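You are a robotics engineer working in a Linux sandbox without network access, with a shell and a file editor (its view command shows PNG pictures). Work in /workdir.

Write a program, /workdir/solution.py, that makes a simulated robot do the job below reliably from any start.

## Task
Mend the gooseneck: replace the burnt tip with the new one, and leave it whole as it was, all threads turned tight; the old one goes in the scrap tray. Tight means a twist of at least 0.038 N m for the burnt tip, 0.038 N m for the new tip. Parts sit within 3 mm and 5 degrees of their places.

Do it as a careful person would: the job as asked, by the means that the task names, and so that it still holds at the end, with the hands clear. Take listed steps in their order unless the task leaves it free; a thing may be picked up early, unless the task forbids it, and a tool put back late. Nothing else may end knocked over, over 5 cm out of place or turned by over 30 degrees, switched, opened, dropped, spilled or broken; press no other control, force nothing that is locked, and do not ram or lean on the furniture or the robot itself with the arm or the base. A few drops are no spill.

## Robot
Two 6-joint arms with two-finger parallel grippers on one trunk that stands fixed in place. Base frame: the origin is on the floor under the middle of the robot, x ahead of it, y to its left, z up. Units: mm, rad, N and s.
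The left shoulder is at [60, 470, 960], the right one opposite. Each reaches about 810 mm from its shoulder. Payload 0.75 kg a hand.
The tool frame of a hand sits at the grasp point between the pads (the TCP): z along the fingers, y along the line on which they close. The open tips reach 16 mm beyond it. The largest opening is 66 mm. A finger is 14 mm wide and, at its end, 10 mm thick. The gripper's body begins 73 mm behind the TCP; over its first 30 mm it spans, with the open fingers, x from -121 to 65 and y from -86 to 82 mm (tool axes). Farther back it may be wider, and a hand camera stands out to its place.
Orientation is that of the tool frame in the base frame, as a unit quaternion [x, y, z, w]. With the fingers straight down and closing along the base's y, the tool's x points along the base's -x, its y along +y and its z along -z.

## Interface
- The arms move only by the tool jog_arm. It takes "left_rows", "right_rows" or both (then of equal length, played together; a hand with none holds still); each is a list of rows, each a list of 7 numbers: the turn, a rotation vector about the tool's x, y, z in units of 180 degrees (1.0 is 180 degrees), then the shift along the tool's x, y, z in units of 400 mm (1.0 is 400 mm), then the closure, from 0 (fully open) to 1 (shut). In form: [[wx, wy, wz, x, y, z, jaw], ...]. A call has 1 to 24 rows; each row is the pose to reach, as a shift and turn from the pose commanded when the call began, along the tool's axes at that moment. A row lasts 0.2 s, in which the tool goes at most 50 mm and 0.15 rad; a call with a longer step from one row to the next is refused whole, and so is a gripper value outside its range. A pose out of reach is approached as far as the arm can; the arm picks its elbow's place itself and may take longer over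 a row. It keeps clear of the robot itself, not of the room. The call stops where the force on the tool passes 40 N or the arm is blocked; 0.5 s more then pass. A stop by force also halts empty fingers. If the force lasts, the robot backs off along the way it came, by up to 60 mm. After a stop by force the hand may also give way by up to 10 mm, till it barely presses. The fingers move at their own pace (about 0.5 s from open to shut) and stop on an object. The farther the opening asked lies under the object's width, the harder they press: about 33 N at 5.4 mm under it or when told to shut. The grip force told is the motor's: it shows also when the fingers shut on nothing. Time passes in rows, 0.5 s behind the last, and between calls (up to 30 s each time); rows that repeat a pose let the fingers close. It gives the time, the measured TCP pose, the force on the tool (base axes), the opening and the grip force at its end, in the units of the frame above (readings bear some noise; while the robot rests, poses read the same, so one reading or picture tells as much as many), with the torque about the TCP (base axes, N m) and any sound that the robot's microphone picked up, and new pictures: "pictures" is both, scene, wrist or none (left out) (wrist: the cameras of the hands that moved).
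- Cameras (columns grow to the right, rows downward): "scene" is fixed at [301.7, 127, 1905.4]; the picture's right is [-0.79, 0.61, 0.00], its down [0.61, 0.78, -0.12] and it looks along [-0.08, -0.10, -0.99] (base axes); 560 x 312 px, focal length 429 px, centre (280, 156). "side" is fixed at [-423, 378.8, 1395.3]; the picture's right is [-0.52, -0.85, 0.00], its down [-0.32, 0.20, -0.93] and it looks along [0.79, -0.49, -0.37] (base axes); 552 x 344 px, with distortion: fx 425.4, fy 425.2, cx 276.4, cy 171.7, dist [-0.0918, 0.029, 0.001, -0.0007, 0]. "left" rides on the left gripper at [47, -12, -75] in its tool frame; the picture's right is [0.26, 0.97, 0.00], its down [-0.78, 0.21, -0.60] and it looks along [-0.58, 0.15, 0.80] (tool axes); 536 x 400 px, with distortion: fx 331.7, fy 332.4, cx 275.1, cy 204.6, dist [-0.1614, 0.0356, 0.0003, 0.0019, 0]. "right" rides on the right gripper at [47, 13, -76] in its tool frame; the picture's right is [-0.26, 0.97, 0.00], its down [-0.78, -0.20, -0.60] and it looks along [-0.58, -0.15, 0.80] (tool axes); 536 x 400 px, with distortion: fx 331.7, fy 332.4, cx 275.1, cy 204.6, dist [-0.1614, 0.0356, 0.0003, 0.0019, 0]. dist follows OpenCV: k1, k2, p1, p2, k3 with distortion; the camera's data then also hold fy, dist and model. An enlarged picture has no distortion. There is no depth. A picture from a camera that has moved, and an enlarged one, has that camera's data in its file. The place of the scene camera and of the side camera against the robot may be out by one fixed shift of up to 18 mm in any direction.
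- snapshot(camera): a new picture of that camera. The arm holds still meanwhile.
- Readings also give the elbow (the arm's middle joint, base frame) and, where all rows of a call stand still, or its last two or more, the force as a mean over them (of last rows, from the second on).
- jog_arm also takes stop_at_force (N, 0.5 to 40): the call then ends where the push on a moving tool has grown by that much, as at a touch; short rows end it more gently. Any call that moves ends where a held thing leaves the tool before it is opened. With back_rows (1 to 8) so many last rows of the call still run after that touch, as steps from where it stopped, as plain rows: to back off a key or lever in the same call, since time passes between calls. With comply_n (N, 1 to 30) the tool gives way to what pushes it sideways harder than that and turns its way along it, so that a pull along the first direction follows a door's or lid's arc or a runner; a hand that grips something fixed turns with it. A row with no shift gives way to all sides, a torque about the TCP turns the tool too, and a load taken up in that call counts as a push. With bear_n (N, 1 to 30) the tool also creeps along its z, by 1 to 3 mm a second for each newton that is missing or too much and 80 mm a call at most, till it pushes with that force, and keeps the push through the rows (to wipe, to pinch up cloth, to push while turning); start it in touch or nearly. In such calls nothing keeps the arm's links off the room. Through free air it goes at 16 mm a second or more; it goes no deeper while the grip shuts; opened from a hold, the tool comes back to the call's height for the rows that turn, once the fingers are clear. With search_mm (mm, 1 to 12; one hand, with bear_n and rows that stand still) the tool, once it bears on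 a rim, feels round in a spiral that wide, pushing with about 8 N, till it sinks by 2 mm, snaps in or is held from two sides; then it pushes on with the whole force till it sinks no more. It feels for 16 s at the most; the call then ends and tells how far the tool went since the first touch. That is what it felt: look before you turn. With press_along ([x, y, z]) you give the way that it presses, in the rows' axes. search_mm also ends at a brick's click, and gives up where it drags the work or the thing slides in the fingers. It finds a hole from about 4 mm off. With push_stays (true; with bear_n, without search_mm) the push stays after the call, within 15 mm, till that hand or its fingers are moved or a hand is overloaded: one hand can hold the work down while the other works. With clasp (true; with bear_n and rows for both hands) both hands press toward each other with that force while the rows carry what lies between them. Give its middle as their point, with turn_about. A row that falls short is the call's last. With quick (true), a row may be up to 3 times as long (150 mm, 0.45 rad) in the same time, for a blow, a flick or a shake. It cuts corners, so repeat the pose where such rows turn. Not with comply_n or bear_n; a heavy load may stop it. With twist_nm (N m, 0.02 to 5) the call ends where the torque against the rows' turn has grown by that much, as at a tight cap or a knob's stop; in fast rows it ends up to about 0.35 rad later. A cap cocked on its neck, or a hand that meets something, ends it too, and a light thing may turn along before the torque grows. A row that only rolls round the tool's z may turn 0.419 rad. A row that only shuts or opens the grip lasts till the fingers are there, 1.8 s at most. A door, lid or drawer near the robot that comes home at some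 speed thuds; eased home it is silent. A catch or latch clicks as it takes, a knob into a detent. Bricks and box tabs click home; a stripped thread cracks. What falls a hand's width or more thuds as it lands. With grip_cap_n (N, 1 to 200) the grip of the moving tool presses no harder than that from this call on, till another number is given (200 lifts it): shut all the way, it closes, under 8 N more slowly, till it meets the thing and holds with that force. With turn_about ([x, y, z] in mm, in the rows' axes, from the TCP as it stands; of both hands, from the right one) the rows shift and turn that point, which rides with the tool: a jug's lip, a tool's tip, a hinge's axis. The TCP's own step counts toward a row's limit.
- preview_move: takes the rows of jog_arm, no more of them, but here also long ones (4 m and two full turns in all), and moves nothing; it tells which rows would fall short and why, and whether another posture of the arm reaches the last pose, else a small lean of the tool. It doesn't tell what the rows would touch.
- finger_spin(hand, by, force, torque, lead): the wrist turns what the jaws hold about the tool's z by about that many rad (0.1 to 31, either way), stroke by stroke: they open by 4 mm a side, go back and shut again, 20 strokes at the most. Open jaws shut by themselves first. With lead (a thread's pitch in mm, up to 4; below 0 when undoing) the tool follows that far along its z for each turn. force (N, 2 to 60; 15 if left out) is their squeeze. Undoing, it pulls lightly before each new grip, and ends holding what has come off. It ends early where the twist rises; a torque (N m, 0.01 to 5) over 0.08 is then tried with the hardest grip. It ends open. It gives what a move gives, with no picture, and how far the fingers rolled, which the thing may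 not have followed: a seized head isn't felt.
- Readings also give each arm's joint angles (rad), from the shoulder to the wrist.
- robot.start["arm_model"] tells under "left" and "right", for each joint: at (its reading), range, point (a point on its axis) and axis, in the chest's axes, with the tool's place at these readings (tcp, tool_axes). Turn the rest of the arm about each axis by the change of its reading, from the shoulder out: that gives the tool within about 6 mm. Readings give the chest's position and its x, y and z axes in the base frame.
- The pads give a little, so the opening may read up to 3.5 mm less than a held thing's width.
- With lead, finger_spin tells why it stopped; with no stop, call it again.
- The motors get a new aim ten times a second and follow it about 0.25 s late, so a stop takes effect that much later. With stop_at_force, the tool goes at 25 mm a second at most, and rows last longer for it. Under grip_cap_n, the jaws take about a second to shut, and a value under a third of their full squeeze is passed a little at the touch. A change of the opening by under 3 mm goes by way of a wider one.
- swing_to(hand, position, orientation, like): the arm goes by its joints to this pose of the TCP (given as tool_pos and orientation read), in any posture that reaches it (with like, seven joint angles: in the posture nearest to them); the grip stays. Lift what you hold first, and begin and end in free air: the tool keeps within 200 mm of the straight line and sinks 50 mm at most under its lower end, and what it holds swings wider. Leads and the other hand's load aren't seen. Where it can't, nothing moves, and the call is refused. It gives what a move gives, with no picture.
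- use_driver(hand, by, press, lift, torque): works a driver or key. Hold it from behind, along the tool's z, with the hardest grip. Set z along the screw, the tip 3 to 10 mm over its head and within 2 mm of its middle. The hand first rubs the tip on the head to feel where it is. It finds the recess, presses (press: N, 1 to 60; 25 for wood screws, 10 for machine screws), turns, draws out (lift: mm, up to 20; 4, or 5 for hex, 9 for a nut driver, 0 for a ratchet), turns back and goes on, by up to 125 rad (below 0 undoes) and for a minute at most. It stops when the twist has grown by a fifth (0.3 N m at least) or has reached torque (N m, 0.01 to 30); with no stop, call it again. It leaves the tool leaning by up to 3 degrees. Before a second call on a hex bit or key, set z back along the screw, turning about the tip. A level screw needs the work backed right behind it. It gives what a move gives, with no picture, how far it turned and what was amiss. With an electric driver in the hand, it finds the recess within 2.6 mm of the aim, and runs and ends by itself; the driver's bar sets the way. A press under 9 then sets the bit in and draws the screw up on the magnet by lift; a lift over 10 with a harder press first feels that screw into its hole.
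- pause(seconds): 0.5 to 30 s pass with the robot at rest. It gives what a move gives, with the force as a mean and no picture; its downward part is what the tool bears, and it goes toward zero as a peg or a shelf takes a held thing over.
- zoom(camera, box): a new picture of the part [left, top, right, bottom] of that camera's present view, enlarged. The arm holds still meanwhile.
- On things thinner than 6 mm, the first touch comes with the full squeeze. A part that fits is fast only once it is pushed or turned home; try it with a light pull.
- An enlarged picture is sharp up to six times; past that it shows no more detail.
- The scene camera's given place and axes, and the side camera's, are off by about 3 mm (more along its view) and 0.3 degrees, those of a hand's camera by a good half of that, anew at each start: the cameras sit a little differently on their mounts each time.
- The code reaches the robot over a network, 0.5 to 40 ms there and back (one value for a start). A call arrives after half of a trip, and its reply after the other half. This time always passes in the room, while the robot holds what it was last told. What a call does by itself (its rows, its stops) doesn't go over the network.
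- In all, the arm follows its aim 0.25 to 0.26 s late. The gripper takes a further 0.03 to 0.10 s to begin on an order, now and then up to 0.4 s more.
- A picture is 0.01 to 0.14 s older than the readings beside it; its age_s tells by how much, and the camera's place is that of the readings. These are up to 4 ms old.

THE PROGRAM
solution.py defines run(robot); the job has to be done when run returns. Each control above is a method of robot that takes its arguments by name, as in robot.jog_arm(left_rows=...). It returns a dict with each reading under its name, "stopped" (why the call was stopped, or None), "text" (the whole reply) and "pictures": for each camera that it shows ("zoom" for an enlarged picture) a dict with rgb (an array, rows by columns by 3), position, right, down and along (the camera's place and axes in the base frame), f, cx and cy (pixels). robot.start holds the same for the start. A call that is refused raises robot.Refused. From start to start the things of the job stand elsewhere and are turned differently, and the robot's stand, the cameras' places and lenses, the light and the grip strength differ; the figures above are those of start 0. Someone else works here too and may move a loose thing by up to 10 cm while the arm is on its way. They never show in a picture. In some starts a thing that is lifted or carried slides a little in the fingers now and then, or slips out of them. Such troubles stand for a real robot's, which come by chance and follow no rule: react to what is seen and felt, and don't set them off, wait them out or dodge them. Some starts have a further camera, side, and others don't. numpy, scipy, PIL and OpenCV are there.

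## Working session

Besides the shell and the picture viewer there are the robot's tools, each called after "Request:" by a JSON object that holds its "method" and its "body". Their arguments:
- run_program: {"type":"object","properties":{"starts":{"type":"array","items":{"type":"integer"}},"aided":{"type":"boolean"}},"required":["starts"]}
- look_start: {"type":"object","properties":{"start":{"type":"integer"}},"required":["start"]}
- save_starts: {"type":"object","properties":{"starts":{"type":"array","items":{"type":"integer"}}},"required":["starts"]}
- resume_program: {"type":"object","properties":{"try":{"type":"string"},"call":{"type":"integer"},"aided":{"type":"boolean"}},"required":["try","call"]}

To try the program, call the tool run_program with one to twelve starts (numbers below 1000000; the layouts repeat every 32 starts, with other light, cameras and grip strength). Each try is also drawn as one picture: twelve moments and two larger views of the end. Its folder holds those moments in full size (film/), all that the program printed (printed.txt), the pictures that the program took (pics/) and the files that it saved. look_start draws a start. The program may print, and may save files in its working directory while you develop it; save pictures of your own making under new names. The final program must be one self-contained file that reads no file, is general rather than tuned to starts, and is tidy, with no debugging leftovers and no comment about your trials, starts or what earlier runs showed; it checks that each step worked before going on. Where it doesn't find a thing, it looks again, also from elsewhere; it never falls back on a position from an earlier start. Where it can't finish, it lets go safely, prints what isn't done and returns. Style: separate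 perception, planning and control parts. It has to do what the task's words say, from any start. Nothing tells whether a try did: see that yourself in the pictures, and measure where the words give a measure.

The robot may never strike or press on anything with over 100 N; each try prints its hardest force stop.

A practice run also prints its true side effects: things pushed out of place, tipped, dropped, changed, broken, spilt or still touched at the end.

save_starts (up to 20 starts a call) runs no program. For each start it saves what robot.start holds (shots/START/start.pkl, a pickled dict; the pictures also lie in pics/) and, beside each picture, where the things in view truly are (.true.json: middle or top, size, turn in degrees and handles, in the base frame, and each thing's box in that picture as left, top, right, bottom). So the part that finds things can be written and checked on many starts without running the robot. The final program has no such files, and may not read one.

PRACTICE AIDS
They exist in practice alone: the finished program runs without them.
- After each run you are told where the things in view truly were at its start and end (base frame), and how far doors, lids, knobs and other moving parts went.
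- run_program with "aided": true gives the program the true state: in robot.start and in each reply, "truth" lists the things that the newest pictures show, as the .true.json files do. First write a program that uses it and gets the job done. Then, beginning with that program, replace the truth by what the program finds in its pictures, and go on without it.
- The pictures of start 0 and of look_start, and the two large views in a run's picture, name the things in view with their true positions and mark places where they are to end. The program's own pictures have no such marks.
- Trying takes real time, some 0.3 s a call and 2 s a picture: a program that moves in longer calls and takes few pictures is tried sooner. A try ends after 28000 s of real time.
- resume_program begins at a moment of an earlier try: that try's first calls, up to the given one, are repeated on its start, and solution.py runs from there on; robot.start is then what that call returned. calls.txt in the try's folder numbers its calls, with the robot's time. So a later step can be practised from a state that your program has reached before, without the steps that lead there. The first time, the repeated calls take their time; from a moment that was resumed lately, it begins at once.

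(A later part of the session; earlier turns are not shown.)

```bash
cd /workdir; cat src/j_room.py src/k_kin.py src/l_plan.py
```

```text
# ======================================================================================================
# Planning: what stands in the room
# ======================================================================================================

CLUTTER_HEIGHT = 45.0


@dataclass(eq=False)
class Part:
    """A loose or fitted round part, and the frame in which it was last known to be."""
    name: str
    shape: Shape
    colour: Callable
    seat: float                        # height of its foot when fitted
    grip_height: float
    frame: np.ndarray = None
    resting: bool = False              # still in that frame: neither held nor lost

    @property
    def middle(self):
        return self.shape.middle(self.frame)

    def axis_points(self):
        return apply(self.frame, grid(0, 0, np.linspace(0.1, 1, 6) * self.shape.length))


def solid(frame, low, high, rounding=0.0):
    """A box between two corners in a frame, grown by a radius."""
    low, high = np.array(low, float), np.array(high, float)
    return frame @ pose(position=(low + high) / 2), (high - low) / 2, rounding


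def rod(frame, start, end, radius):
    length = np.linalg.norm(np.subtract(end, start))
    return solid(frame @ axis_frame(start, np.subtract(end, start)), (0, 0, 0), (0, 0, length), radius)


def gooseneck_solids(frame):
    plate, bolt, clamp = ((-72, -35, 0), (30, 119, 8)), ((-9, -9, 8), (9, 9, 17)), ((-23, 70, 8), (23, 114, 52))
    flange, holder = ((-31, -130, 0), (-1, -66, 3)), ((-31, -113, 0), (-1, -83, 15))
    neck, nut = ((0, 0, 78), (0, 58, 40), 9), ((0, 52, 42), (0, 68, 33), 20)
    collar, diffuser = ((0, 0, 80), (0, 0, 84), 11.5), ((0, 0, 92), (0, 0, 118), 8.3)
    return ([solid(frame, *box) for box in (plate, bolt, clamp, flange, holder)]
            + [rod(frame, *line) for line in (neck, nut, collar, diffuser)])


def tray_solids(frame):
    x, y = TRAY_SIZE / 2 - 2
    walls = [((-x, -y), (x, -y)), ((-x, y), (x, y)), ((-x, -y), (-x, y)), ((x, -y), (x, y))]
    return ([solid(frame, (*low, 0), (*high, TRAY_HEIGHT - 2), 3.0) for low, high in walls]
            + [solid(frame, (-x, -y, 0), (x, y, TRAY_FLOOR))])


class Obstacles:
    """Distances to the table and to the solids on it."""

    def __init__(self, table, solids):
        self.table = table
        frames, self.halves, self.roundings = (np.array(column) for column in zip(*solids))
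        self.axes = frames[:, :3, :3].transpose(1, 0, 2).reshape(3, -1)
        self.offsets = np.einsum("si,sij->sj", frames[:, :3, 3], frames[:, :3, :3])

    def to_solids(self, points):
        beyond = abs((points @ self.axes).reshape(len(points), len(self.halves), 3) - self.offsets) - self.halves
        outside = np.maximum(beyond, 0)
        return (np.sqrt(np.einsum("nsi,nsi->ns", outside, outside)) - self.roundings).min(1)

    def distance(self, points):
        return np.minimum(self.to_solids(points), points[:, 2] - self.table.z)

    def ground(self, point):
        """Height of what lies under a point."""
        line = point - np.arange(0, point[2] - self.table.z + 1, 0.25)[:, None] * UP
        return line[np.argmax(self.distance(line) <= 0.1), 2]

    def blocks(self, eye, points):
        """The share of the points that are hidden from the eye."""
        sight = points[:, None] + unit(eye - points)[:, None] * np.arange(4.0, 200.0, 4.0)[:, None]
        return (self.to_solids(sight.reshape(-1, 3)).reshape(len(points), -1).min(1) < 1.5).mean()


@dataclass
class Room:
    table: Table
    gooseneck: np.ndarray
    bare_squares: np.ndarray
    clutter: list
    parts: list
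    tray: np.ndarray = None

    def on_axis(self, height):
        """An upright frame on the axis of nozzle and tip."""
        return moved(self.gooseneck, height * UP)

    def on_neck(self, part):
        return np.linalg.norm((part.middle - self.gooseneck[:3, 3])[:2]) < 12 and part.middle[2] > self.table.z + 90

    def on_table(self, point):
        """Near bare parts of the table, and not inside the clutter or the gooseneck's clamp."""
        near = np.linalg.norm((self.bare_squares - point)[:, :2], axis=1).min(initial=np.inf) < 3 * HOLE_PITCH
        return near and self.obstacles(*self.parts).to_solids(np.r_[point[:2], self.table.z + 30][None])[0] > 0

    def bedded(self, part, frame):
        """A measured frame made to agree with what the part stands or lies on."""
        if lean_of(frame) < 0.08:
            frame = pose(turn(np.cross(frame[:3, 2], UP)) @ frame[:3, :3], frame[:3, 3])
        gap = part.shape.surface(frame, 2.0)[:, 2].min() - self.obstacles(*self.parts).ground(part.shape.middle(frame))
        return moved(frame, -gap * UP) if abs(gap) < 2.5 else frame

    def in_tray(self, part):
        x, y, z = apply(inverse(self.tray), part.middle)
        return abs(x) < TRAY_SIZE[0] / 2 - 5 and abs(y) < TRAY_SIZE[1] / 2 - 5 and z < TRAY_HEIGHT + 5

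    def obstacles(self, *ignored):
        solids = gooseneck_solids(self.gooseneck) + ([] if self.tray is None else tray_solids(self.tray))
        solids += [solid(frame, (*-size / 2, 0), (*size / 2, CLUTTER_HEIGHT), 4.0) for frame, size in self.clutter]
        for part in self.parts:
            if part.resting and part not in ignored:
                radius = part.shape.width / 2
                solids.append(rod(part.frame, (0, 0, radius / 2), (0, 0, part.shape.length - 0.8 * radius), radius))
        return Obstacles(self.table, solids)

    def free_spots(self, part, shoulder):
        """Bare places on the table, with a cost that grows where they are cramped, lonely or far away."""
        spots = self.bare_squares
        room = self.obstacles(part).to_solids(spots + 3 * UP)
        neighbours = (np.linalg.norm(spots[:, None] - spots, axis=-1) < 1.5 * HOLE_PITCH).sum(1)
        way = np.linalg.norm(spots - self.gooseneck[:3, 3], axis=1)
        reach = np.linalg.norm((spots - shoulder)[:, :2], axis=1)
        costs = np.maximum(55 - room, 0) / 40 + (9 - neighbours) * 0.04 + way / 400 + np.maximum(reach - 540, 0) / 100
        return [(costs[k] - costs.min(), spots[k]) for k in np.argsort(costs) if room[k] > 28][:10]

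    def tray_places(self):
        """Frames just over the tray's floor from which a tip, let go, tips over inside it; with costs."""
        places = []
        for lean, azimuth, gap in grid([0.45, 0.8, np.pi / 2], spread(np.pi, np.pi / 8)[1:], [4, 9, 14]):
            foot = (TRAY_FLOOR + gap + 6 * lean) * UP - 13 * level(azimuth)
            axis = np.cos(lean) * UP + np.sin(lean) * level(azimuth)
            places.append((gap / 20, self.tray @ axis_frame(foot, axis)))
        return places
# ======================================================================================================
# Planning: the arms' kinematics
# ======================================================================================================

class Kinematics:
    """Closed-form kinematics of one arm: waist, shoulder, elbow and a roll-pitch-roll wrist."""

    JOINTS = [0, 1, 3, 4, 5, 6]

    def __init__(self, start, side):
        model = start["arm_model"][side]
        mirror = np.sign(model["axis"][0][2])
        self.signs = np.array([mirror, 1, 1, mirror, 1, mirror])
        points, at = np.array(model["point"]), self.angles(model["at"])
        upper, fore = points[3] - points[1], points[5] - points[3]
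        self.shoulder = np.array(start["chest position"]) + points[1] @ np.array(start["chest axes"])
        self.upper, self.fore = np.linalg.norm(upper), np.linalg.norm(fore)
        self.hand = np.linalg.norm(np.array(model["tcp"]) - points[5])
        self.straight = np.arctan2(upper @ level(at[0]), upper[2]) - at[1]
        self.limits = np.sort(np.array(model["range"])[self.JOINTS] * self.signs[:, None])

    def angles(self, reading):
        """The six angles of a joint reading, counted the same way round on both arms."""
        return np.array(reading)[self.JOINTS] * self.signs

    def links(self, q):
        """Elbow, wrist and tool pose at the joint angles q."""
        waist = about(2, q[0])
        fore = waist @ about(1, q[1] + q[2])
        elbow = self.shoulder + self.upper * (waist @ about(1, q[1] + self.straight))[:, 2]
        wrist = elbow + self.fore * fore[:, 2]
        tool = fore @ about(2, q[3]) @ about(1, q[4]) @ about(2, q[5])
        return elbow, wrist, pose(tool, wrist + self.hand * tool[:, 2])

    def forward(self, q):
        return self.links(q)[2]

    def jacobian(self, q):
        here = self.forward(q)
        steps = [self.forward(q + step) for step in 1e-5 * np.eye(6)]
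        return np.array([np.r_[T[:3, 3] - here[:3, 3], turn_of(T[:3, :3] @ here[:3, :3].T)] for T in steps]).T / 1e-5

    def inverse(self, T, roll_near=0.0):
        """Joint angles with the elbow up; the arm is straight where the pose is too far."""
        x, y, z = T[:3, 3] - self.hand * T[:3, 2] - self.shoulder
        out = np.hypot(x, y)
        cosine = (out ** 2 + z ** 2 - self.upper ** 2 - self.fore ** 2) / (2 * self.upper * self.fore)
        bend = np.arccos(np.clip(cosine, -1, 1))
        slope = np.arctan2(out, z) - np.arctan2(self.fore * np.sin(bend), self.upper + self.fore * np.cos(bend))
        waist = np.arctan2(y, x)
        R = (about(2, waist) @ about(1, slope + bend)).T @ T[:3, :3]
        roll = roll_near + (np.arctan2(R[2, 1], -R[2, 0]) - roll_near + np.pi) % (2 * np.pi) - np.pi
        return np.array([waist, slope - self.straight, bend + self.straight,
                         np.arctan2(R[1, 2], R[0, 2]), np.arccos(np.clip(R[2, 2], -1, 1)), roll])

    def bend(self, q):
        return q[2] - self.straight

    def comfortable(self, q):
        """Clear of the joints' ends, of the straight elbow and of the straight wrist."""
        inside = (q > self.limits[:, 0] + 0.08).all() and (q < self.limits[:, 1] - 0.08).all()
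        return inside and self.bend(q) > 0.3 and q[4] > 0.3 and abs(q[3]) < 1.6
# ======================================================================================================
# Planning: views, grasps, places and routes
# ======================================================================================================

PAD = np.array([0.0, 0.0, 6.0])        # middle of the pads in the tool frame
PLAY = 16.0                            # how much wider than a part the fingers open
ROLL = 2.85                            # the wrist's roll to either side


@lru_cache
def hand_points(opening):
    """Points on a hand's surface in the tool frame, and the gap that each must keep."""
    points = []
    for back in (0, 4, 9, 15, 22, 30, 39, 49, 61, 74, 88):
        x = np.linspace(min(-7.0, -1.3 - 0.41 * back), 7.5 + 0.2 * back, 3 + back // 25)
        y = opening / 2 + np.linspace(0, max(10.0, 1.4 + 0.484 * back), 2 + back // 25)
        points += [grid(x, side * y, 16.0 - back) for side in (-1, 1)]
    for low, high in (((-32, -86, -110), (32, 86, -73)), ((0, -35, -110), (65, 35, -73)),
                      ((-121, -28, -135), (0, 28, -85))):
        block = grid(*(np.linspace(a, b, int((b - a) / 13) + 2) for a, b in zip(low, high)))
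        points.append(block[((block == low) | (block == high)).any(1)])
    points = np.concatenate(points)
    return points, np.interp(16.0 - points[:, 2], (0, 15, 60, 89), (0.3, 1.5, 4.0, 5.0))


@dataclass
class Stop:
    """A pose for the tool, and the pose above it from which it is reached."""
    cost: float
    tool: np.ndarray
    hover: np.ndarray
    joints: np.ndarray                 # at the hover pose


def cheapest(options, build):
    """The cheapest Stop built from (least cost, ...) options, or None."""
    best = None
    for cost, *option in sorted(options, key=lambda option: option[0]):
        if best and cost >= best.cost:
            break
        stop = build(*option)
        if stop and (not best or cost + stop.cost < best.cost):
            best = replace(stop, cost=cost + stop.cost)
    return best


class Planner:
    """Plans for one hand among the present obstacles."""

    def __init__(self, hand, room, *ignored):
        self.hand, self.room, self.obstacles = hand, room, room.obstacles(*ignored)

    def clearance(self, q, opening, load=None):
        """The least gap to spare round arm and hand, and round the points of a load in the tool frame."""
        elbow, wrist, tool = self.hand.links(q)
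        points, gaps = hand_points(round(opening))
        if load is not None:
            points, gaps = np.r_[points, load], np.r_[gaps, np.zeros(len(load))]
        arm = np.r_[np.linspace(elbow, wrist, 16), np.linspace(wrist, apply(tool, [0, 0, -125]), 5)]
        points, gaps = np.r_[apply(tool, points), arm], np.r_[gaps, np.full(len(arm), 46.0)]
        low = points[:, 2] - gaps < self.room.table.z + 190
        return (self.obstacles.distance(points[low]) - gaps[low]).min(initial=30.0)

    def stop(self, tool, rise, opening):
        """A Stop if the tool can come straight down to this pose."""
        hand = self.hand
        joints = hand.joints_for(moved(tool, rise * UP))
        path = [hand.joints_for(tool, joints[5]), hand.joints_for(moved(tool, rise / 2 * UP), joints[5]), joints]
        if not all(map(hand.kin.comfortable, path)) or self.clearance(path[0], opening) < 0:
            return None
        gaps = [self.clearance(q, opening) for q in (hand.joints_for(moved(tool, 6 * UP), joints[5]), *path[1:])]
        if min(gaps) < 0:
            return None
        strain = max(0.7 - hand.kin.bend(joints), 0) + 0.03 * abs(joints[5]) + 0.1 * abs(joints[3])
        return Stop(strain + 0.12 * max(5 - min(gaps), 0), tool, moved(tool, rise * UP), joints)

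    def place(self, part, hold, frames, keep_turn=False):
        """The best Stop that brings the held part to one of the (cost, frame) options, turned about its axis."""
        options = []
        for cost, frame in frames:
            tools = frame @ SPINS @ inverse(hold)
            lean = np.arccos(np.clip(-tools[:, 2, 2], -1, 1))
            costs = cost + 0.5 * lean + keep_turn * abs(SPIN_ANGLES)
            options += list(zip(costs[lean < 1.1], tools[lean < 1.1]))
        return cheapest(options, lambda tool: self.stop(tool, part.shape.length + 10, part.shape.width + PLAY))

    def grasp(self, part, use, keep_turn=False):
        """The best Stop for a grasp from which use(hold) finds a way on."""
        frame, options, onward = part.frame if lean_of(part.frame) < 0.1 else axis_frame(part.frame[:3, 3], part.frame[:3, 2]), [], {}
        ground, at = self.obstacles.ground(part.middle), apply(frame, part.grip_height * UP)
        ends = grid([-7, 7.5], (part.shape.width + PLAY) / 2 * np.array([-1, 1]), 16)
        for tilt in range(-140, 141, 5):
            for k, spin in enumerate(SPINS[:, :3, :3]):
                R = frame[:3, :3] @ spin @ about(1, np.pi + np.radians(tilt))
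                if R[2, 2] < -0.5 and abs(R[2, 1]) < 0.15:
                    lowest = apply(pose(R, at - R @ PAD), ends)[:, 2].min()
                    tool = pose(R, at - R @ PAD + max(ground + 0.6 - lowest, 0) * UP)
                    options.append((np.arccos(min(-R[2, 2], 1)), (tilt, k * keep_turn), tool))

        def build(kind, tool):
            stop = onward.get(kind, True) and self.stop(tool, part.shape.length + 10, part.shape.width + PLAY)
            if stop and kind not in onward:
                onward[kind] = use(inverse(tool) @ part.frame)
            if not stop or not onward[kind]:
                return None
            hidden = self.obstacles.blocks((stop.hover @ self.hand.mount)[:3, 3], part.axis_points())
            return replace(stop, cost=stop.cost + onward[kind].cost + hidden)

        return cheapest(options, build)

    def upright(self, position, most_lean):
        """A tool pose pointing down, leaning outward no more than the reach needs; None beyond most_lean degrees."""
        outward = about(2, np.arctan2(*(position - self.hand.shoulder)[1::-1]))
        tools = (pose(outward @ about(1, np.pi - np.radians(lean)), position) for lean in np.arange(0, most_lean, 0.5))
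        return next((T for T in tools if self.hand.kin.bend(self.hand.joints_for(T)) > 0.33), None)

    def on_axis(self, height, most_lean, rolled=0.0):
        """A Stop with the tool at a height on the gooseneck's axis and the wrist rolled by an angle."""
        position, roll = self.room.on_axis(height)[:3, 3], pose(about(2, rolled + self.hand.errors[5]))
        above, hover = self.upright(position + 12 * UP, most_lean), self.upright(position + 42 * UP, 20)
        if above is None or hover is None:
            raise Trouble("the gooseneck is out of reach")
        return Stop(0.0, moved(above, -12 * UP) @ roll, hover @ roll, self.hand.joints_for(hover @ roll, rolled))

    def way_up(self):
        """A tool pose straight above the present one that is clear of everything, as far as the arm reaches."""
        hand = self.hand
        load = hand.held and hand.held.shape.surface(hand.hold, step=8.0)
        for rise in range(0, 110, 10):
            tool = moved(hand.tool, rise * UP)
            q = hand.joints_for(tool, hand.q[5])
            if self.clearance(q, hand.opening, load) > 15 or hand.kin.bend(q) < 0.15:
                break
        return tool

    def view(self, points, others, screens):
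        """Joint angles for a clear look at the points, from another side than the given eyes."""
        hand, target, options = self.hand, points.mean(0), []
        for azimuth, lean, distance in grid(np.radians(range(0, 360, 20)), [-0.15, 0.1, 0.35], [210, 270, 340, 420]):
            R = about(2, azimuth) @ about(1, np.pi - lean)
            along = R @ hand.mount[:3, 2]
            alike = max((along @ unit(target - eye) for eye in others), default=0.0)
            tool = pose(R, target - distance * along - R @ hand.mount[:3, 3])
            options.append((distance / 400 + abs(lean) * 0.3 + 4 * max(alike - 0.65, 0), tool))

        def build(tool):
            q = hand.joints_for(tool)
            if not hand.kin.comfortable(q) or self.clearance(q, FULL_OPENING) < 25:
                return None
            hidden = screens.blocks((tool @ hand.mount)[:3, 3], points)
            return Stop(3 * hidden + 0.1 * abs(q - hand.q).max(), tool, tool, q)

        best = cheapest(options, build)
        return best and best.joints

    def route(self, goal, load):
        """Joint angles along a way to the goal that lifts the hand as far as the obstacles ask."""
        hand = self.hand

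        def raised(q):
            ways = [q]
            for rise in (50, 110, 170):
                higher = hand.joints_for(moved(hand.pose_at(q), rise * UP), q[5])
                ways.append(higher if hand.kin.comfortable(higher) else ways[-1] - [0, 0.12, 0, 0, 0, 0])
            return ways

        opening = hand.opening
        wanted = min(15.0, self.clearance(hand.q, opening, load) - 2, self.clearance(goal, opening, load) - 2)
        outs, ins, tried = raised(hand.q), raised(goal), []
        for out, into in sorted(np.ndindex(4, 4), key=sum):
            corners = outs[:out + 1] + ins[into::-1]
            path = np.concatenate([np.linspace(a, b, int((abs(b - a) / STRIDE).max()) + 2)[1:]
                                   for a, b in zip(corners, corners[1:])])
            between = np.concatenate([np.linspace(a, b, 4)[1:] for a, b in zip([hand.q, *path], path)])
            tried.append((min(self.clearance(q, opening, load) for q in between), path))
            if tried[-1][0] >= wanted:
                break
        gap, path = max(tried, key=lambda option: option[0])
        if gap < min(wanted, 0):
            raise Trouble("there is no clear way for the arm")
        return list(path)


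STRIDE = np.array([0.065, 0.065, 0.08, 0.1, 0.1, 0.12])
SPIN_ANGLES = np.radians(np.arange(-180, 180, 15))
SPINS = np.array([pose(R) for R in about(2, SPIN_ANGLES)])
```

```bash
cd /workdir; cat src/m_hand.py src/n_scout.py
```

```text
# ======================================================================================================
# Control: one arm with its gripper and camera
# ======================================================================================================

FULL_OPENING = 66.0
PARKED = np.array([0.0, -0.33, 1.59, 0.0, 1.9, 0.0])
SAG = np.array([0.0, 0.017, 0.008, 0.0, 0.001, 0.0])               # how far a joint hangs beyond its aim
SLACK = np.array([0.0022, 0.014, 0.007, 0.002, 0.0015, 0.0035])    # how far friction lets it trail its aim


class Hand:
    """Moves one arm through its joint friction and keeps track of where its tool truly is."""

    def __init__(self, robot, side, table):
        self.robot, self.side, self.table = robot, side, table
        self.kin = Kinematics(robot.start, side)
        self.errors = np.zeros(9)      # true minus read: six joint angles, then the base's place
        self.doubt = np.diag(np.array([0.02, 0.02, 0.025, 0.015, 0.045, 0.015, 12, 12, 12]) ** 2)
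        self.located = False           # the errors have been measured
        self.adrift = True             # the pose that the robot is commanded to is not known exactly
        self.closure = 0.0
        self.held = self.hold = None   # the part in the fingers and its frame in the tool frame
        self.snapped = False           # something was heard to snap home
        self.read(robot.start)
        self.looked_at, self.aim = self.reading, self.reading - SAG
        view = View(robot.start["pictures"][side])
        self.mount = find_mount(view, inverse(self.kin.forward(self.reading)) @ view.T, self.opening)

    def read(self, reply):
        self.reading = self.kin.angles(reply[self.side + "_joint angles"])
        self.opening = reply[self.side + "_gripper_width"]
        self.force = np.array(reply[self.side + "_wrist_force"])
        self.torque = np.array(reply[self.side + "_wrist_torque"])
        self.snapped |= any(sound in str(reply.get("heard")) for sound in ("snap", "click"))
        return reply

    @property
    def q(self):
        return self.reading + self.errors[:6]

    @property
    def tool(self):
        return self.pose_at(self.q)

    @property
    def parked(self):
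        return abs(self.reading - PARKED).max() < 0.1

    @property
    def shoulder(self):
        return self.kin.shoulder + self.errors[6:]

    def links(self, q):
        elbow, wrist, tool = self.kin.links(q)
        return elbow + self.errors[6:], wrist + self.errors[6:], moved(tool, self.errors[6:])

    def pose_at(self, q):
        return self.links(q)[2]

    def joints_for(self, T, roll_near=0.0):
        return self.kin.inverse(moved(T, -self.errors[6:]), roll_near)

    # ---- seeing

    def picture(self, picture, sides=(-1, 1)):
        view = View(picture, self.tool @ self.mount)
        for side in sides:
            view.hide(apply(self.tool, finger_sections(self.opening, side).reshape(-1, 3)))
        return view

    def look(self):
        """Takes a picture and, where it shows enough of the table, corrects the tool's pose by it."""
        view = self.picture(self.robot.snapshot(camera=self.side)["pictures"][self.side])
        if self.held:
            view.hide(self.held.shape.surface(self.tool @ self.hold), margin=8)
        expected = view.T
        view.aligned = self.located and align_finely(view, self.table)
        if not view.aligned:
            view.T = expected
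            view.aligned = align_roughly(view, self.table) and align_finely(view, self.table)
            if self.located and np.linalg.norm(view.eye - expected[:3, 3]) > 0.4 * HOLE_PITCH:
                view.aligned = False
        if view.aligned:
            self.learn(view.T @ inverse(self.mount))
        view.T = self.tool @ self.mount
        self.last_view = view
        return view

    def enlarge(self, point, radius, sides=(-1, 1)):
        """An enlarged picture round a point, taken from the pose of the last look."""
        view = self.last_view
        half = view.size / view.size[1] * np.clip(radius * view.scale(point), view.size[1] / 12, view.size[1] / 2)
        middle = np.clip(view.project(point), half, view.size - half)
        box = [int(value) for value in np.rint(np.r_[middle - half, middle + half])]
        return self.picture(self.robot.zoom(camera=self.side, box=box)["pictures"]["zoom"], sides)

    def learn(self, seen):
        """Kalman update of the reading errors by a measured tool pose."""
        way = self.reading - self.looked_at
        travel = np.linalg.norm(way[:3]) + 0.3 * np.linalg.norm(way[3:5])
        self.doubt += np.diag(np.r_[np.full(6, 0.002 + 0.006 * travel), np.full(3, 0.2 + travel)] ** 2)
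        prior = self.errors
        for _ in range(3):
            H = np.c_[self.kin.jacobian(self.q), np.eye(6, 3)]
            miss = np.r_[seen[:3, 3] - self.tool[:3, 3], turn_of(seen[:3, :3] @ self.tool[:3, :3].T)]
            gain = self.doubt @ H.T @ np.linalg.inv(H @ self.doubt @ H.T + np.diag([0.02] * 3 + [1e-4] * 3) ** 2)
            self.errors = prior + gain @ (miss + H @ (self.errors - prior))
        self.doubt = (np.eye(9) - gain @ H) @ self.doubt
        self.looked_at, self.located = self.reading, True

    # ---- moving

    def swing(self, aim):
        """Goes to motor aims by an absolute command, after which the commanded pose is known again."""
        T, like = self.kin.forward(aim), np.zeros(7)
        like[self.kin.JOINTS] = aim * self.kin.signs
        self.read(self.robot.swing_to(hand=self.side, position=T[:3, 3].tolist(), like=like.tolist(),
                                      orientation=Rotation.from_matrix(T[:3, :3]).as_quat().tolist()))
        self.aim, self.adrift = aim, False

    def send(self, aims):
        """Plays motor aims as rows; steps too long for a row are split."""
        steps, last = [], self.aim
        for aim in aims:
            step = inverse(self.kin.forward(last)) @ self.kin.forward(aim)
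            limit = 0.14 if (aim - last)[:5].any() else 0.4
            count = int(max(np.linalg.norm(step[:3, 3]) / 44, np.linalg.norm(turn_of(step[:3, :3])) / limit,
                            abs(aim - last).max() / 0.4)) + 1
            steps += list(np.linspace(last, aim, count + 1)[1:])
            last = aim
        for batch in np.array_split(steps, -(-len(steps) // 24)):
            start = inverse(self.kin.forward(self.aim))
            rows = [[*(turn_of(T[:3, :3]) / np.pi).tolist(), *(T[:3, 3] / 400).tolist(), self.closure]
                    for T in (start @ self.kin.forward(aim) for aim in batch)]
            stopped = self.read(self.robot.jog_arm(**{self.side + "_rows": rows})).get("stopped")
            self.aim = batch[-1]
            if stopped or abs(self.reading - self.aim).max() > 0.2:
                self.aim, self.adrift = self.reading - SAG, True
                raise Mishap(f"the {self.side} arm was stopped: {stopped or 'it fell short'}")
            if self.held and self.opening < self.held.shape.width / 2:
                raise Mishap(f"the {self.held.name} slipped out of the fingers")

    def follow(self, path, rest=True, extra=np.zeros((2, 6))):
        """Leads the joints along a path, aiming ahead of each by its friction and an extra for either way.

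        With rest, the aims then go back to where they no longer push.
        """
        anchor, heading, aims = self.q, np.zeros(6), []
        for q in path:
            moving = abs(q - anchor) > 0.0008
            heading, anchor = np.where(moving, np.sign(q - anchor), heading), np.where(moving, q, anchor)
            lead = heading * SLACK + (heading > 0) * extra[0] + (heading < 0) * extra[1]
            aims.append(q - self.errors[:6] - SAG + lead)
        self.send(aims + ([aims[-1], aims[-1], aims[-1] - lead] if rest else []))
        return heading

    def slide(self, goal, pace=20.0, **options):
        """Moves the tool in a straight line, pace mm a row."""
        start, q, path = self.tool, self.q, []
        spin, shift = turn_of(goal[:3, :3] @ start[:3, :3].T), goal[:3, 3] - start[:3, 3]
        count = int(max(np.linalg.norm(shift) / pace, np.linalg.norm(spin) / 0.1)) + 1
        for share in np.linspace(0, 1, count + 1)[1:]:
            q = self.joints_for(pose(turn(spin * share) @ start[:3, :3], start[:3, 3] + shift * share), q[5])
            path.append(q)
        return self.follow(path, **options)

    def settle(self, goal, sideways=0.6, height=1.0, tries=6):
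        """Corrects the tool's place until it is within the tolerances; gives what is left."""
        extra = np.zeros((2, 6))
        for _ in range(tries):
            miss = self.tool[:3, 3] - goal[:3, 3]
            if np.hypot(*miss[:2]) < sideways and abs(miss[2]) < height:
                break
            heading = self.slide(goal, pace=6.0, extra=extra)
            behind = np.clip(self.joints_for(goal, self.q[5]) - self.q, -0.008, 0.008)
            extra += 0.7 * behind * np.array([heading > 0, heading < 0])
        return self.tool[:3, 3] - goal[:3, 3]

    def roll(self, angle):
        """Turns only the last joint, and gives the twist that then holds it back."""
        self.send([np.r_[self.aim[:5], angle]])
        return abs(self.torque @ self.tool[:3, 2])

    def grip(self, opening):
        self.closure = float(np.clip(1 - opening / FULL_OPENING, 0, 1))
        self.send([self.aim])

    def release(self, opening):
        """Opens the fingers; the held part rests where it was held."""
        part, self.held = self.held, None
        if part:
            part.frame, part.resting = self.tool @ self.hold, True
        self.grip(opening)

    def wait(self, seconds):
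        self.read(self.robot.pause(seconds=seconds))
# ======================================================================================================
# Control: going to look
# ======================================================================================================

AHEAD = np.array([500.0, 0.0, 860.0])      # roughly the middle of the work top


class Scout:
    """Moves the cameras about and keeps the model of the room up to date."""

    def __init__(self, robot):
        self.robot = robot
        self.scene = View(robot.start["pictures"]["scene"])
        self.table = find_table(self.scene, AHEAD)
        self.hands = [Hand(robot, side, self.table) for side in ("left", "right")]
        self.scene_shift = np.zeros(3)
        self.room = None

    def other(self, hand):
        return self.hands[1 - self.hands.index(hand)]

    def holder(self, part):
        return next((hand for hand in self.hands if hand.held is part), None)

    def travel(self, hand, joints):
        load = hand.held and hand.held.shape.surface(hand.hold, step=8.0)
        hand.follow(Planner(hand, self.room).route(joints, load) if self.room else [joints])

    def park(self):
        for hand in self.hands:
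            if hand.located and not hand.parked:
                self.travel(hand, PARKED + hand.errors[:6])
            if hand.adrift or not hand.parked:
                hand.swing(PARKED - SAG)

    def overview(self):
        """The scene camera's picture at twice its size, with the arms out of the way."""
        self.park()
        width, height = (int(size) // 2 for size in self.scene.size)
        tiles = [[self.robot.zoom(camera="scene", box=[x, y, x + width, y + height])["pictures"]["zoom"]
                  for x in (0, width)] for y in (0, height)]
        view = View({**tiles[0][0], "rgb": np.vstack([np.hstack([tile["rgb"] for tile in row]) for row in tiles])})
        view.T = moved(view.T, self.scene_shift)
        return view

    def sweep(self, hand, target):
        """Views from a safe height toward a target and to both sides of it."""
        heading = np.arctan2(*(target - hand.shoulder)[1::-1])
        for turned, out in ((0, 330), (-0.45, 330), (0.45, 330), (-0.2, 430), (0.25, 430)):
            place = np.r_[(hand.shoulder + out * level(heading + turned))[:2], self.table.z + 260]
            self.travel(hand, hand.joints_for(pose(about(2, heading + turned) @ about(1, np.pi), place)))
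            view = hand.look()
            if view.aligned:
                yield view

    def take_over(self, hand):
        """Parks the other hand; a hand's first look settles which hole is which by the gooseneck's plate."""
        if not self.other(hand).parked:
            self.park()
        if hand.located:
            return
        for view in self.sweep(hand, self.room.gooseneck[:3, 3]):
            seen = find_gooseneck(view, self.table, self.room.gooseneck[:3, 3], 80)
            if seen is not None:
                jump = self.table.nearest_hole(self.table.at([0, 0]) + self.room.gooseneck[:3, 3] - seen[:3, 3])
                hand.errors[6:] += jump - self.table.at([0, 0])
                return
        raise Trouble(f"the {hand.side} camera does not make out the table")

    def nearest_hand(self, point):
        return min(self.hands, key=lambda hand: np.linalg.norm((point - hand.shoulder)[:2]) - 300 * hand.located)

    def survey(self, nozzle, burnt_tip, new_tip):
        """Builds the model of the room and gives the hand that is to do the job."""
        overview = self.overview()
        views = chain([overview], *(self.sweep(hand, AHEAD) for hand in self.hands))
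        frame = next((T for T in (find_gooseneck(view, self.table, AHEAD, 450) for view in views) if T is not None), None)
        if frame is None:
            raise Trouble("the gooseneck is nowhere to be seen")
        near = frame[:3, 3]
        self.room = room = Room(self.table, frame, find_bare_squares(overview, self.table, near),
                                find_clutter(overview, self.table, near), [nozzle, burnt_tip, new_tip])
        nozzle.frame, nozzle.resting = room.on_axis(NOZZLE_SEAT), True
        hand = self.nearest_hand(near)
        self.take_over(hand)
        if not self.find_on_neck(hand, nozzle, reach=12):
            raise Trouble("the nozzle is not seen on the gooseneck")
        self.scene_shift = nozzle.frame[:3, 3] - NOZZLE_SEAT * UP - near
        overview.T, room.gooseneck = moved(overview.T, self.scene_shift), moved(frame, self.scene_shift)
        room.clutter = [(moved(T, self.scene_shift), size) for T, size in room.clutter]
        nozzle.frame = room.on_axis(NOZZLE_SEAT)
        burnt_tip.frame, burnt_tip.resting = room.on_axis(TIP_SEAT), True
        self.find_tray(overview)
        self.find(new_tip, overview)
        return hand

    def searching_views(self, near, overview=None):
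        """The overview, then views from the hands all round a place."""
        yield overview or self.overview()
        hand, eyes = self.nearest_hand(near), []
        self.take_over(hand)
        for _ in range(3):
            if self.go_and_look(hand, near[None] + 25 * UP, eyes):
                yield hand.last_view
        for hand in sorted(self.hands, key=lambda other: other is not hand):
            self.take_over(hand)
            yield from self.sweep(hand, self.room.gooseneck[:3, 3])

    def find_tray(self, overview=None):
        near = self.room.gooseneck[:3, 3]
        for view in self.searching_views(near, overview):
            self.room.tray = find_tray(view, self.table, near, 500)
            if self.room.tray is not None:
                return
        raise Trouble("the scrap tray is nowhere to be seen")

    def check_tray(self, view):
        """Follows the tray if this view shows it somewhere else. Tells whether it shows it."""
        tray = self.room.tray
        seen = find_tray(view, self.table, tray[:3, 3], 130)
        if seen is not None and np.linalg.norm(seen[:3, 3] - tray[:3, 3]) > 7:
            self.room.tray = seen
        return seen is not None or shows_tray(view, tray)

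    def go_and_look(self, hand, points, eyes, *ignored):
        """Looks at points from another side than the eyes before. Tells whether the view can be used."""
        joints = Planner(hand, self.room).view(points, eyes, self.room.obstacles(*ignored))
        if joints is None:
            return False
        if not hand.held and hand.closure > 0:
            hand.grip(FULL_OPENING)
        self.travel(hand, joints)
        eyes.append(hand.look().eye)
        return hand.last_view.aligned

    def close_views(self, hand, part, points):
        """Pairs of enlarged views of the points where a part may be."""
        eyes, views = [], []
        for _ in range(4):
            if self.go_and_look(hand, points, eyes, part):
                views.append(hand.enlarge(points.mean(0), 0.55 * part.shape.length + 12))
                if len(views) > 1:
                    yield views[-2:]

    def find_on_neck(self, hand, part, reach=3):
        """Measures a part that sits on the gooseneck, at any depth. Tells whether it is there."""
        seat = self.room.on_axis(part.seat)
        points = apply(seat, grid(0, 0, np.linspace(0.5, 1.2, 4) * part.shape.length))
        shifts = grid(spread(reach, 1.5), spread(reach, 1.5), np.arange(-3, 0.4 * part.shape.length, 1.5))
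        for views in islice(self.close_views(hand, part, points), 2):
            finder = RoundFinder(views, part.shape, part.colour)
            frame, share = finder.fit(finder.search([seat], shifts, 0.7)[0][1], np.eye(3), [3, 3, 3, 0.03, 0.03, 0.01])
            if share > 0.45:
                part.frame, part.resting = frame, True
                return True
        return False

    def find(self, part, overview=None):
        """Searches for a part whose place is not known."""
        room, refuted = self.room, []
        if part.resting or self.holder(part):
            return
        near = room.gooseneck[:3, 3] if part.frame is None else np.r_[part.middle[:2], self.table.z]
        if part.frame is not None and room.on_neck(part) and self.find_on_neck(self.nearest_hand(near), part):
            return

        def possible(point):
            others = [other.middle for other in room.parts if other.resting] + refuted
            return room.on_table(point) and all(np.linalg.norm((point - other)[:2]) > 10 for other in others)

        for view in self.searching_views(near, overview):
            finder = RoundFinder([view], part.shape, part.colour)
            for middle in finder.candidates(self.table, near, 400, possible)[:2]:
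                if possible(middle) and self.measure(part, middle):
                    return
                refuted.append(middle)
        raise Trouble(f"the {part.name} is nowhere to be seen")

    def measure(self, part, middle):
        """Measures a part that may rest near a point. Tells whether it is there."""
        hand = self.nearest_hand(middle)
        self.take_over(hand)
        points = np.r_[middle[:2], self.table.z + 13] + part.shape.length / 4 * np.r_[np.eye(3), -np.eye(2, 3)]
        points = points[self.room.obstacles(part).distance(points) > 3]
        for views in islice(self.close_views(hand, part, points), 2) if len(points) else ():
            self.check_tray(hand.last_view)
            frame = RoundFinder(views, part.shape, part.colour).measure(middle, self.table)
            if frame is not None:
                part.frame, part.resting = self.room.bedded(part, frame), True
                return True
        return False

    def confirm(self, hand, part):
        """Measures a part again from the hand that hovers over it. Tells whether it is still there."""
        hand.look()
        finder = RoundFinder([hand.enlarge(part.middle, 0.55 * part.shape.length + 6)], part.shape, part.colour)
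        standing = lean_of(part.frame) < 0.5
        frames = [part.frame @ swivel for swivel in ([np.eye(4)] if standing else finder.swivels(part.frame, UP, 0.2))]
        frame = finder.search(frames, grid(spread(7, 1), spread(7, 1)), 0.5)[0][1]
        frame, share = finder.fit(frame, np.eye(3), [3, 3, 0.15, 0.005, 0.005, 0.1])
        part.resting = share > 0.4
        if part.resting:
            part.frame = frame
        return part.resting

    def check_hold(self, hand):
        """Corrects the tool's pose by the table and measures how the held part sits in the fingers."""
        hand.look()
        part, tool = hand.held, hand.tool
        view = hand.enlarge(part.shape.middle(tool @ hand.hold), 0.5 * part.shape.length + 4, [np.sign(hand.mount[1, 3])])
        finder = RoundFinder([view], part.shape, part.colour)
        frame, shifts = tool @ hand.hold, grid(spread(5, 1), 0, spread(9, 1)) @ tool[:3, :3].T
        frames = [frame @ swivel for swivel in finder.swivels(frame, tool[:3, 1], 0.35)]
        fits = [finder.fit(start, tool[:3, :3], [3, 0.2, 3, 0.01, 0.1, 0.01])
                for start in [frame] + [found for _, found in finder.search(frames, shifts, 0.5)[:2]]]
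        frame, share = max(fits, key=lambda fit: fit[1])
        if share > 0.4:
            hand.hold = inverse(tool) @ frame
```

```bash
cd /workdir; cat src/p_job.py
```

```text
# ======================================================================================================
# Control: handling loose parts
# ======================================================================================================

class Handler:
    """Picks parts up, changes the grasp by way of the table where it must, and puts them down.

    A use is a function of a hand and a hold that gives the Stop where the held part is wanted, or None.
    """

    def __init__(self, scout):
        self.scout, self.room = scout, scout.room

    def standing(self, part, worker):
        """The use that stands a part on the table within the worker's reach."""
        spots = self.room.free_spots(part, worker.shoulder)
        frames = [(cost, pose(self.room.gooseneck[:3, :3], spot)) for cost, spot in spots]
        return lambda hand, hold: Planner(hand, self.room, part).place(part, hold, frames)

    def lying(self, part, worker):
        """The use that lays a part down with its nose toward the worker's shoulder, from where it can be stood up."""
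        frames = []
        for cost, spot in self.room.free_spots(part, worker.shoulder)[:4]:
            for angle in np.arctan2(*(worker.shoulder - spot)[1::-1]) + spread(0.4, 0.4):
                foot = spot + (part.shape.width / 2 + 0.5) * UP - part.shape.length / 2 * level(angle)
                frames.append((cost, axis_frame(foot, level(angle))))
        return lambda hand, hold: Planner(hand, self.room, part).place(part, hold, frames)

    def pick(self, hand, part, stop):
        """Shuts the fingers on a resting part."""
        hold = inverse(stop.tool) @ part.frame
        self.scout.take_over(hand)
        hand.grip(part.shape.width + PLAY)
        self.scout.travel(hand, stop.joints)
        planned = part.frame
        if not self.scout.confirm(hand, part) or np.linalg.norm(part.middle - part.shape.middle(planned)) > 5:
            raise Mishap(f"the {part.name} has been moved")
        tool = part.frame @ inverse(hold)
        hand.settle(moved(tool, stop.hover[:3, 3] - stop.tool[:3, 3]), sideways=3.0, height=10.0)
        hand.slide(moved(tool, 7 * UP), pace=12.0)
        hand.look()
        hand.settle(tool)
        self.shut_on(hand, part)

    def shut_on(self, hand, part):
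        hand.grip(0)
        part.resting = False
        if abs(hand.opening + 1.2 - part.shape.width) > 2.6:
            raise Mishap(f"the fingers missed the {part.name}")
        hand.held, hand.hold = part, centred(inverse(hand.tool) @ part.frame)

    def lift(self, hand):
        hand.slide(moved(hand.tool, (hand.held.shape.length + 10) * UP), pace=8.0)

    def choose_grasp(self, worker, part, use, keep_turn):
        """The hand and the grasp that serve the use, or else bring the part a step nearer to it."""
        both = [worker, self.scout.other(worker)]
        for goal, hands in ((use, [worker]), (self.standing(part, worker), both), (self.lying(part, worker), both)):
            options = [(hand, Planner(hand, self.room, part).grasp(part, partial(goal, hand), keep_turn and goal is use))
                       for hand in hands]
            options = [(hand, stop) for hand, stop in options if stop]
            if options:
                return min(options, key=lambda option: option[1].cost + 0.5 * (option[0] is not worker))
        raise Trouble(f"the {part.name} lies where it cannot be grasped")

    def fetch(self, worker, part, use, keep_turn=False):
        """Ends with the part in the worker's fingers, held so that the use finds a way on."""
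        for _ in range(8):
            hand = self.scout.holder(part)
            if hand is worker and use(worker, worker.hold):
                return
            if hand:
                self.set_aside(hand, worker)
            self.scout.find(part)
            hand, stop = self.choose_grasp(worker, part, use, keep_turn)
            if not hand.located:
                self.scout.take_over(hand)
                hand, stop = self.choose_grasp(worker, part, use, keep_turn)
            self.pick(hand, part, stop)
            self.lift(hand)
        raise Trouble(f"the {part.name} cannot be brought into a fitting grasp")

    def set_aside(self, hand, worker):
        """Stands the held part on the table, or lays it there if the grasp does not allow that."""
        stand = self.standing(hand.held, worker)
        self.put(hand, stand if stand(hand, hand.hold) else self.lying(hand.held, worker))

    def hover(self, hand, use):
        """Carries the held part over its next place, measures the hold there, and gives the frame it is to take."""
        for _ in range(3):
            stop = use(hand, hand.hold)
            if not stop:
                break
            frame, tray = stop.tool @ hand.hold, self.room.tray
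            self.scout.travel(hand, stop.joints)
            self.scout.check_hold(hand)
            self.scout.check_tray(hand.last_view)
            change = inverse(stop.tool) @ frame @ inverse(hand.hold)
            if self.room.tray is tray and np.linalg.norm(change[:3, 3]) < 4 and np.linalg.norm(turn_of(change[:3, :3])) < 0.1:
                return frame
        raise Mishap(f"the {hand.held.name} has shifted in the fingers")

    def put(self, hand, use):
        """Sets the held part down gently and draws the hand up."""
        part, frame = hand.held, self.hover(hand, use)
        hand.slide(moved(frame, 7 * UP) @ inverse(hand.hold), pace=12.0)
        self.scout.check_hold(hand)
        tool = frame @ inverse(hand.hold)
        hand.settle(moved(tool, 3 * UP), sideways=1.5, height=1.5)
        for depth in (0.5, 1.5, 2.5):
            hand.slide(moved(tool, -depth * UP), pace=2.0)
            if hand.tool[2, 3] < tool[2, 3] + 0.3:
                break
        hand.release(part.shape.width + PLAY)
        part.frame = self.room.bedded(part, part.frame)
        hand.slide(moved(hand.tool, (part.shape.length + 10) * UP), pace=10.0)


def centred(hold):
    """A part's frame in the tool frame once the flat pads have squared it up."""
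    axis = unit(hold[:3, 2] * [1, 0, 1])
    return pose(turn(np.cross(hold[:3, 2], axis)) @ hold[:3, :3], hold[:3, 3] * [1, 0, 1])


# ======================================================================================================
# Control: the job
# ======================================================================================================

TIGHT = 0.075      # N m: well above both the wrist's friction and the twist that is asked for


class Job:
    def __init__(self, robot):
        self.robot = robot
        self.scout = Scout(robot)
        self.nozzle = Part("nozzle", NOZZLE, steel, NOZZLE_SEAT, grip_height=30.0)
        self.burnt_tip = Part("burnt tip", TIP, soot, TIP_SEAT, grip_height=21.0)
        self.new_tip = Part("new tip", TIP, copper, TIP_SEAT, grip_height=21.0)
        self.hand = self.room = self.handler = None

    def survey(self):
        self.hand = self.scout.survey(self.nozzle, self.burnt_tip, self.new_tip)
        self.room, self.handler = self.scout.room, Handler(self.scout)

    # ---- the nozzle

    def take_nozzle_off(self):
        hand, nozzle = self.hand, self.nozzle
        if not hand.held:
            self.scout.find(nozzle)
            if not self.room.on_neck(nozzle):
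                return
            stand = partial(self.handler.standing(nozzle, hand), hand)
            stop = Planner(hand, self.room, nozzle, self.burnt_tip).grasp(nozzle, stand)
            if not stop:
                raise Trouble("the nozzle is out of reach")
            self.handler.pick(hand, nozzle, stop)
            start = hand.tool
            hand.slide(moved(start, 28 * UP), pace=4.0)
            self.scout.check_hold(hand)
            if (hand.tool @ hand.hold)[2, 3] < self.room.on_axis(NOZZLE_SEAT + 8)[2, 3]:
                raise Mishap("the nozzle did not come off")
            hand.slide(self.room.on_axis(NOZZLE_SEAT + NOZZLE.length + 10) @ inverse(hand.hold), pace=8.0)
        self.handler.set_aside(hand, hand)

    def put_nozzle_on(self):
        hand, nozzle, seat = self.hand, self.nozzle, self.room.on_axis(NOZZLE_SEAT)

        def use(hand, hold):
            return hold[2, 2] < -0.8 and Planner(hand, self.room, nozzle, self.new_tip).place(nozzle, hold, [(0.0, seat)], True)

        if not hand.held:
            self.scout.find(nozzle)
        if hand.held or not self.room.on_neck(nozzle):
            self.handler.fetch(hand, nozzle, use, keep_turn=True)
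            self.lower_nozzle(self.handler.hover(hand, use))
        if not hand.snapped:
            self.press_nozzle()
        if not self.scout.find_on_neck(hand, nozzle):
            nozzle.resting = False
            raise Mishap("the nozzle is not seen on the gooseneck")
        if nozzle.frame[2, 3] - seat[2, 3] > 0.7:
            hand.snapped = False
            raise Mishap("the nozzle is not home")

    def lower_nozzle(self, seat):
        """Threads the held nozzle over tip and diffuser, pushes it on and lets go."""
        hand = self.hand

        def at(height):
            return moved(seat, height * UP) @ inverse(hand.hold)

        hand.settle(at(70), sideways=1.0, height=3.0)
        hand.slide(at(42), pace=6.0)
        for _ in range(3):
            self.scout.check_hold(hand)
            hand.settle(at(39), sideways=0.5, height=2.0)
            hand.slide(at(20), pace=4.0)
            if hand.tool[2, 3] < at(27)[2, 3]:
                break
            hand.slide(at(42), pace=6.0)
        else:
            raise Mishap("the nozzle catches on the diffuser")
        self.scout.check_hold(hand)
        hand.settle(at(20), sideways=0.5, height=3.0, tries=3)
        self.push(at(0), 16.0)
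        hand.release(NOZZLE.width + PLAY)
        hand.slide(moved(hand.tool, 60 * UP), pace=10.0)

    def push(self, tool, force):
        """Aims ever farther below a tool pose, until a snap is heard or the push reaches the force."""
        hand = self.hand
        hand.snapped = False
        for depth in range(0, 36, 5):
            hand.slide(moved(tool, -depth * UP), pace=4.0, rest=False)
            if hand.snapped or hand.force[2] > force:
                break
        hand.follow([hand.q])

    def press_nozzle(self):
        """Presses on the nozzle's top with the shut fingers."""
        hand = self.hand
        stop = Planner(hand, self.room).on_axis(self.nozzle.frame[2, 3] - self.room.gooseneck[2, 3] + NOZZLE.length + 16, 8)
        self.scout.travel(hand, stop.joints)
        hand.grip(0)
        hand.look()
        hand.settle(moved(stop.tool, 6 * UP), sideways=1.0, height=2.0)
        self.push(stop.tool, 26.0)
        hand.slide(stop.hover, pace=10.0)

    # ---- the tips

    def screwing_stop(self, rolled):
        """The Stop from which the fingers take the seated tip, with the wrist at one end of its roll."""
        return Planner(self.hand, self.room).on_axis(TIP_SEAT + self.new_tip.grip_height + PAD[2] + 1.5, 4.5, rolled)

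    def take_fitted_tip(self, tip, rolled):
        """Comes down on a tip in the socket and shuts the fingers on it."""
        hand, stop = self.hand, self.screwing_stop(rolled)
        hand.grip(TIP.width + PLAY)
        self.scout.travel(hand, stop.joints)
        hand.look()
        hand.settle(stop.hover, sideways=3.0, height=10.0)
        hand.slide(moved(stop.tool, 6 * UP), pace=10.0)
        hand.look()
        hand.settle(stop.tool)
        self.handler.shut_on(hand, tip)

    def regrip(self, tip, rolled):
        """Lets go of the fitted tip, rolls back and takes it again."""
        hand = self.hand
        hand.release(TIP.width + 9)
        tip.frame = self.room.on_axis(tip.frame[2, 3] - self.room.gooseneck[2, 3])
        hand.roll(rolled)
        hand.look()
        hand.settle(self.screwing_stop(rolled).tool, sideways=0.8, height=1.6, tries=4)
        self.handler.shut_on(hand, tip)

    def is_free(self):
        """Pulls lightly on the held tip. If it stays in the thread, the pull is taken off again."""
        hand, start = self.hand, self.hand.tool
        hand.slide(moved(start, 7 * UP), pace=3.0, rest=False)
        if hand.tool[2, 3] - start[2, 3] > 3.0:
            return True
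        hand.follow([hand.q])
        return False

    def unscrew_burnt_tip(self):
        hand, tip = self.hand, self.burnt_tip
        if hand.held:
            return
        self.scout.find(tip)
        if not self.room.on_neck(tip):
            return
        self.take_fitted_tip(tip, ROLL)
        for _ in range(9):
            hand.roll(-ROLL)
            if self.is_free():
                hand.slide(self.screwing_stop(-ROLL).hover, pace=8.0)
                self.scout.check_hold(hand)
                return
            self.regrip(tip, ROLL)
        raise Mishap("the burnt tip does not come loose")

    def scrap_burnt_tip(self):
        hand, tip, room = self.hand, self.burnt_tip, self.room

        def use(hand, hold):
            return Planner(hand, room, tip).place(tip, hold, room.tray_places())

        if not self.scout.holder(tip):
            self.scout.find(tip)
            if room.on_neck(tip):
                self.unscrew_burnt_tip()
            elif room.in_tray(tip):
                return
        if not use(hand, pose(about(1, np.pi), 24 * UP)):
            hand = self.scout.other(hand)
        self.handler.fetch(hand, tip, use)
        frame = self.handler.hover(hand, use)
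        if not self.scout.check_tray(hand.last_view):
            self.scout.find_tray()
            frame = self.handler.hover(hand, use)
        hand.slide(frame @ inverse(hand.hold), pace=10.0)
        hand.release(TIP.width + PLAY)
        hand.slide(moved(hand.tool, 46 * UP), pace=12.0)
        tip.resting = False
        if not (self.scout.measure(tip, room.tray[:3, 3] + 9 * UP) and room.in_tray(tip)):
            raise Mishap("the burnt tip is not seen in the tray")

    def screw_new_tip_in(self):
        hand, tip = self.hand, self.new_tip

        def use(hand, hold):
            straight = hold[2, 2] < -np.cos(0.07) and abs(tip.shape.middle(hold)[0]) < 2.0 and 21 < hold[2, 3] < 36
            return straight and self.screwing_stop(-ROLL)

        if not hand.held:
            self.scout.find(tip)
        if not hand.held and self.room.on_neck(tip):
            self.take_fitted_tip(tip, -ROLL)
        else:
            self.handler.fetch(hand, tip, use)
            self.scout.travel(hand, self.screwing_stop(-ROLL).joints)
            self.scout.check_hold(hand)
            if not use(hand, hand.hold):
                raise Mishap("the new tip sits crooked in the fingers")
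            self.start_thread()
            self.regrip(tip, -ROLL)
        self.tighten()
        hand.release(TIP.width + PLAY)
        hand.slide(self.screwing_stop(hand.reading[5]).hover, pace=10.0)
        if not self.scout.find_on_neck(hand, tip):
            tip.resting = False
            raise Mishap("the new tip is not seen in the gooseneck")
        if tip.frame[2, 3] > self.room.on_axis(TIP_SEAT + 0.7)[2, 3]:
            raise Mishap("the new tip is not home")

    def start_thread(self):
        """Sets the held tip into the socket and turns it until it no longer comes out."""
        hand, rotation = self.hand, self.screwing_stop(-ROLL).tool[:3, :3]

        def at(height):
            return pose(rotation, self.room.on_axis(SOCKET_TOP + height)[:3, 3] - rotation @ hand.hold[:3, 3])

        for _ in range(4):
            hand.slide(at(6), pace=8.0)
            self.scout.check_hold(hand)
            hand.settle(at(2.5), sideways=0.5, height=1.5)
            hand.slide(at(-7), pace=2.5, rest=False)
            if hand.tool[2, 3] < at(-1.8)[2, 3]:
                hand.roll(ROLL)
                if not self.is_free():
                    return
                hand.slide(moved(hand.tool, 4 * UP))
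                hand.roll(-ROLL)
        raise Mishap("the new tip's thread does not take")

    def tighten(self):
        """Turns the held tip, stroke by stroke, until the wrist is held back by the seat."""
        hand = self.hand
        for _ in range(8):
            last = 0.0
            for angle in np.linspace(-ROLL, ROLL, 9)[1:]:
                twist = hand.roll(angle)
                if min(last, twist) > TIGHT:
                    return
                last = twist
            self.regrip(self.new_tip, -ROLL)
        raise Mishap("the new tip does not come tight")

    # ---- running the steps

    def recover(self):
        """After a mishap: notes a lost part, frees the hands and brings them into free air."""
        room = self.scout.room
        for hand in self.scout.hands:
            if hand.parked or not room:
                continue
            hand.wait(1.5)
            part = hand.held
            if part:
                part.frame = hand.tool @ hand.hold
                in_socket = room.on_neck(part) and part.frame[2, 3] < room.on_axis(part.seat + 7)[2, 3]
                if hand.opening < part.shape.width / 2 or in_socket:
                    hand.release(part.shape.width + PLAY)
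                    part.resting = False
            elif hand.closure == 1:
                hand.grip(hand.opening + PLAY)
            hand.slide(Planner(hand, room).way_up(), pace=10.0)
            if hand.adrift:
                hand.swing(hand.aim)

    def attempt(self, step):
        for count in range(6):
            try:
                if count:
                    self.recover()
                return step()
            except (Mishap, self.robot.Refused) as mishap:
                print(f"Trying again, since {mishap}.")
        raise Trouble("it went wrong again and again")

    def clear_hands(self):
        """Puts down what is still held, and parks the arms."""
        self.recover()
        for hand in self.scout.hands:
            if hand.held:
                self.handler.set_aside(hand, hand)
        self.scout.park()

    def mend(self):
        steps = [("finding the parts", self.survey),
                 ("taking the nozzle off", self.take_nozzle_off),
                 ("unscrewing the burnt tip", self.unscrew_burnt_tip),
                 ("scrapping the burnt tip", self.scrap_burnt_tip),
                 ("screwing the new tip in", self.screw_new_tip_in),
                 ("putting the nozzle on", self.put_nozzle_on)]
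        try:
            while steps:
                self.attempt(steps[0][1])
                steps.pop(0)
            print("The gooseneck is mended.")
        except Exception as trouble:
            print(f"Stopped, since {trouble}. Not done: {', '.join(name for name, _ in steps)}.")
        try:
            self.attempt(self.clear_hands)
        except Trouble as trouble:
            print(f"The hands are not clear, since {trouble}.")


def run(robot):
    Job(robot).mend()
```

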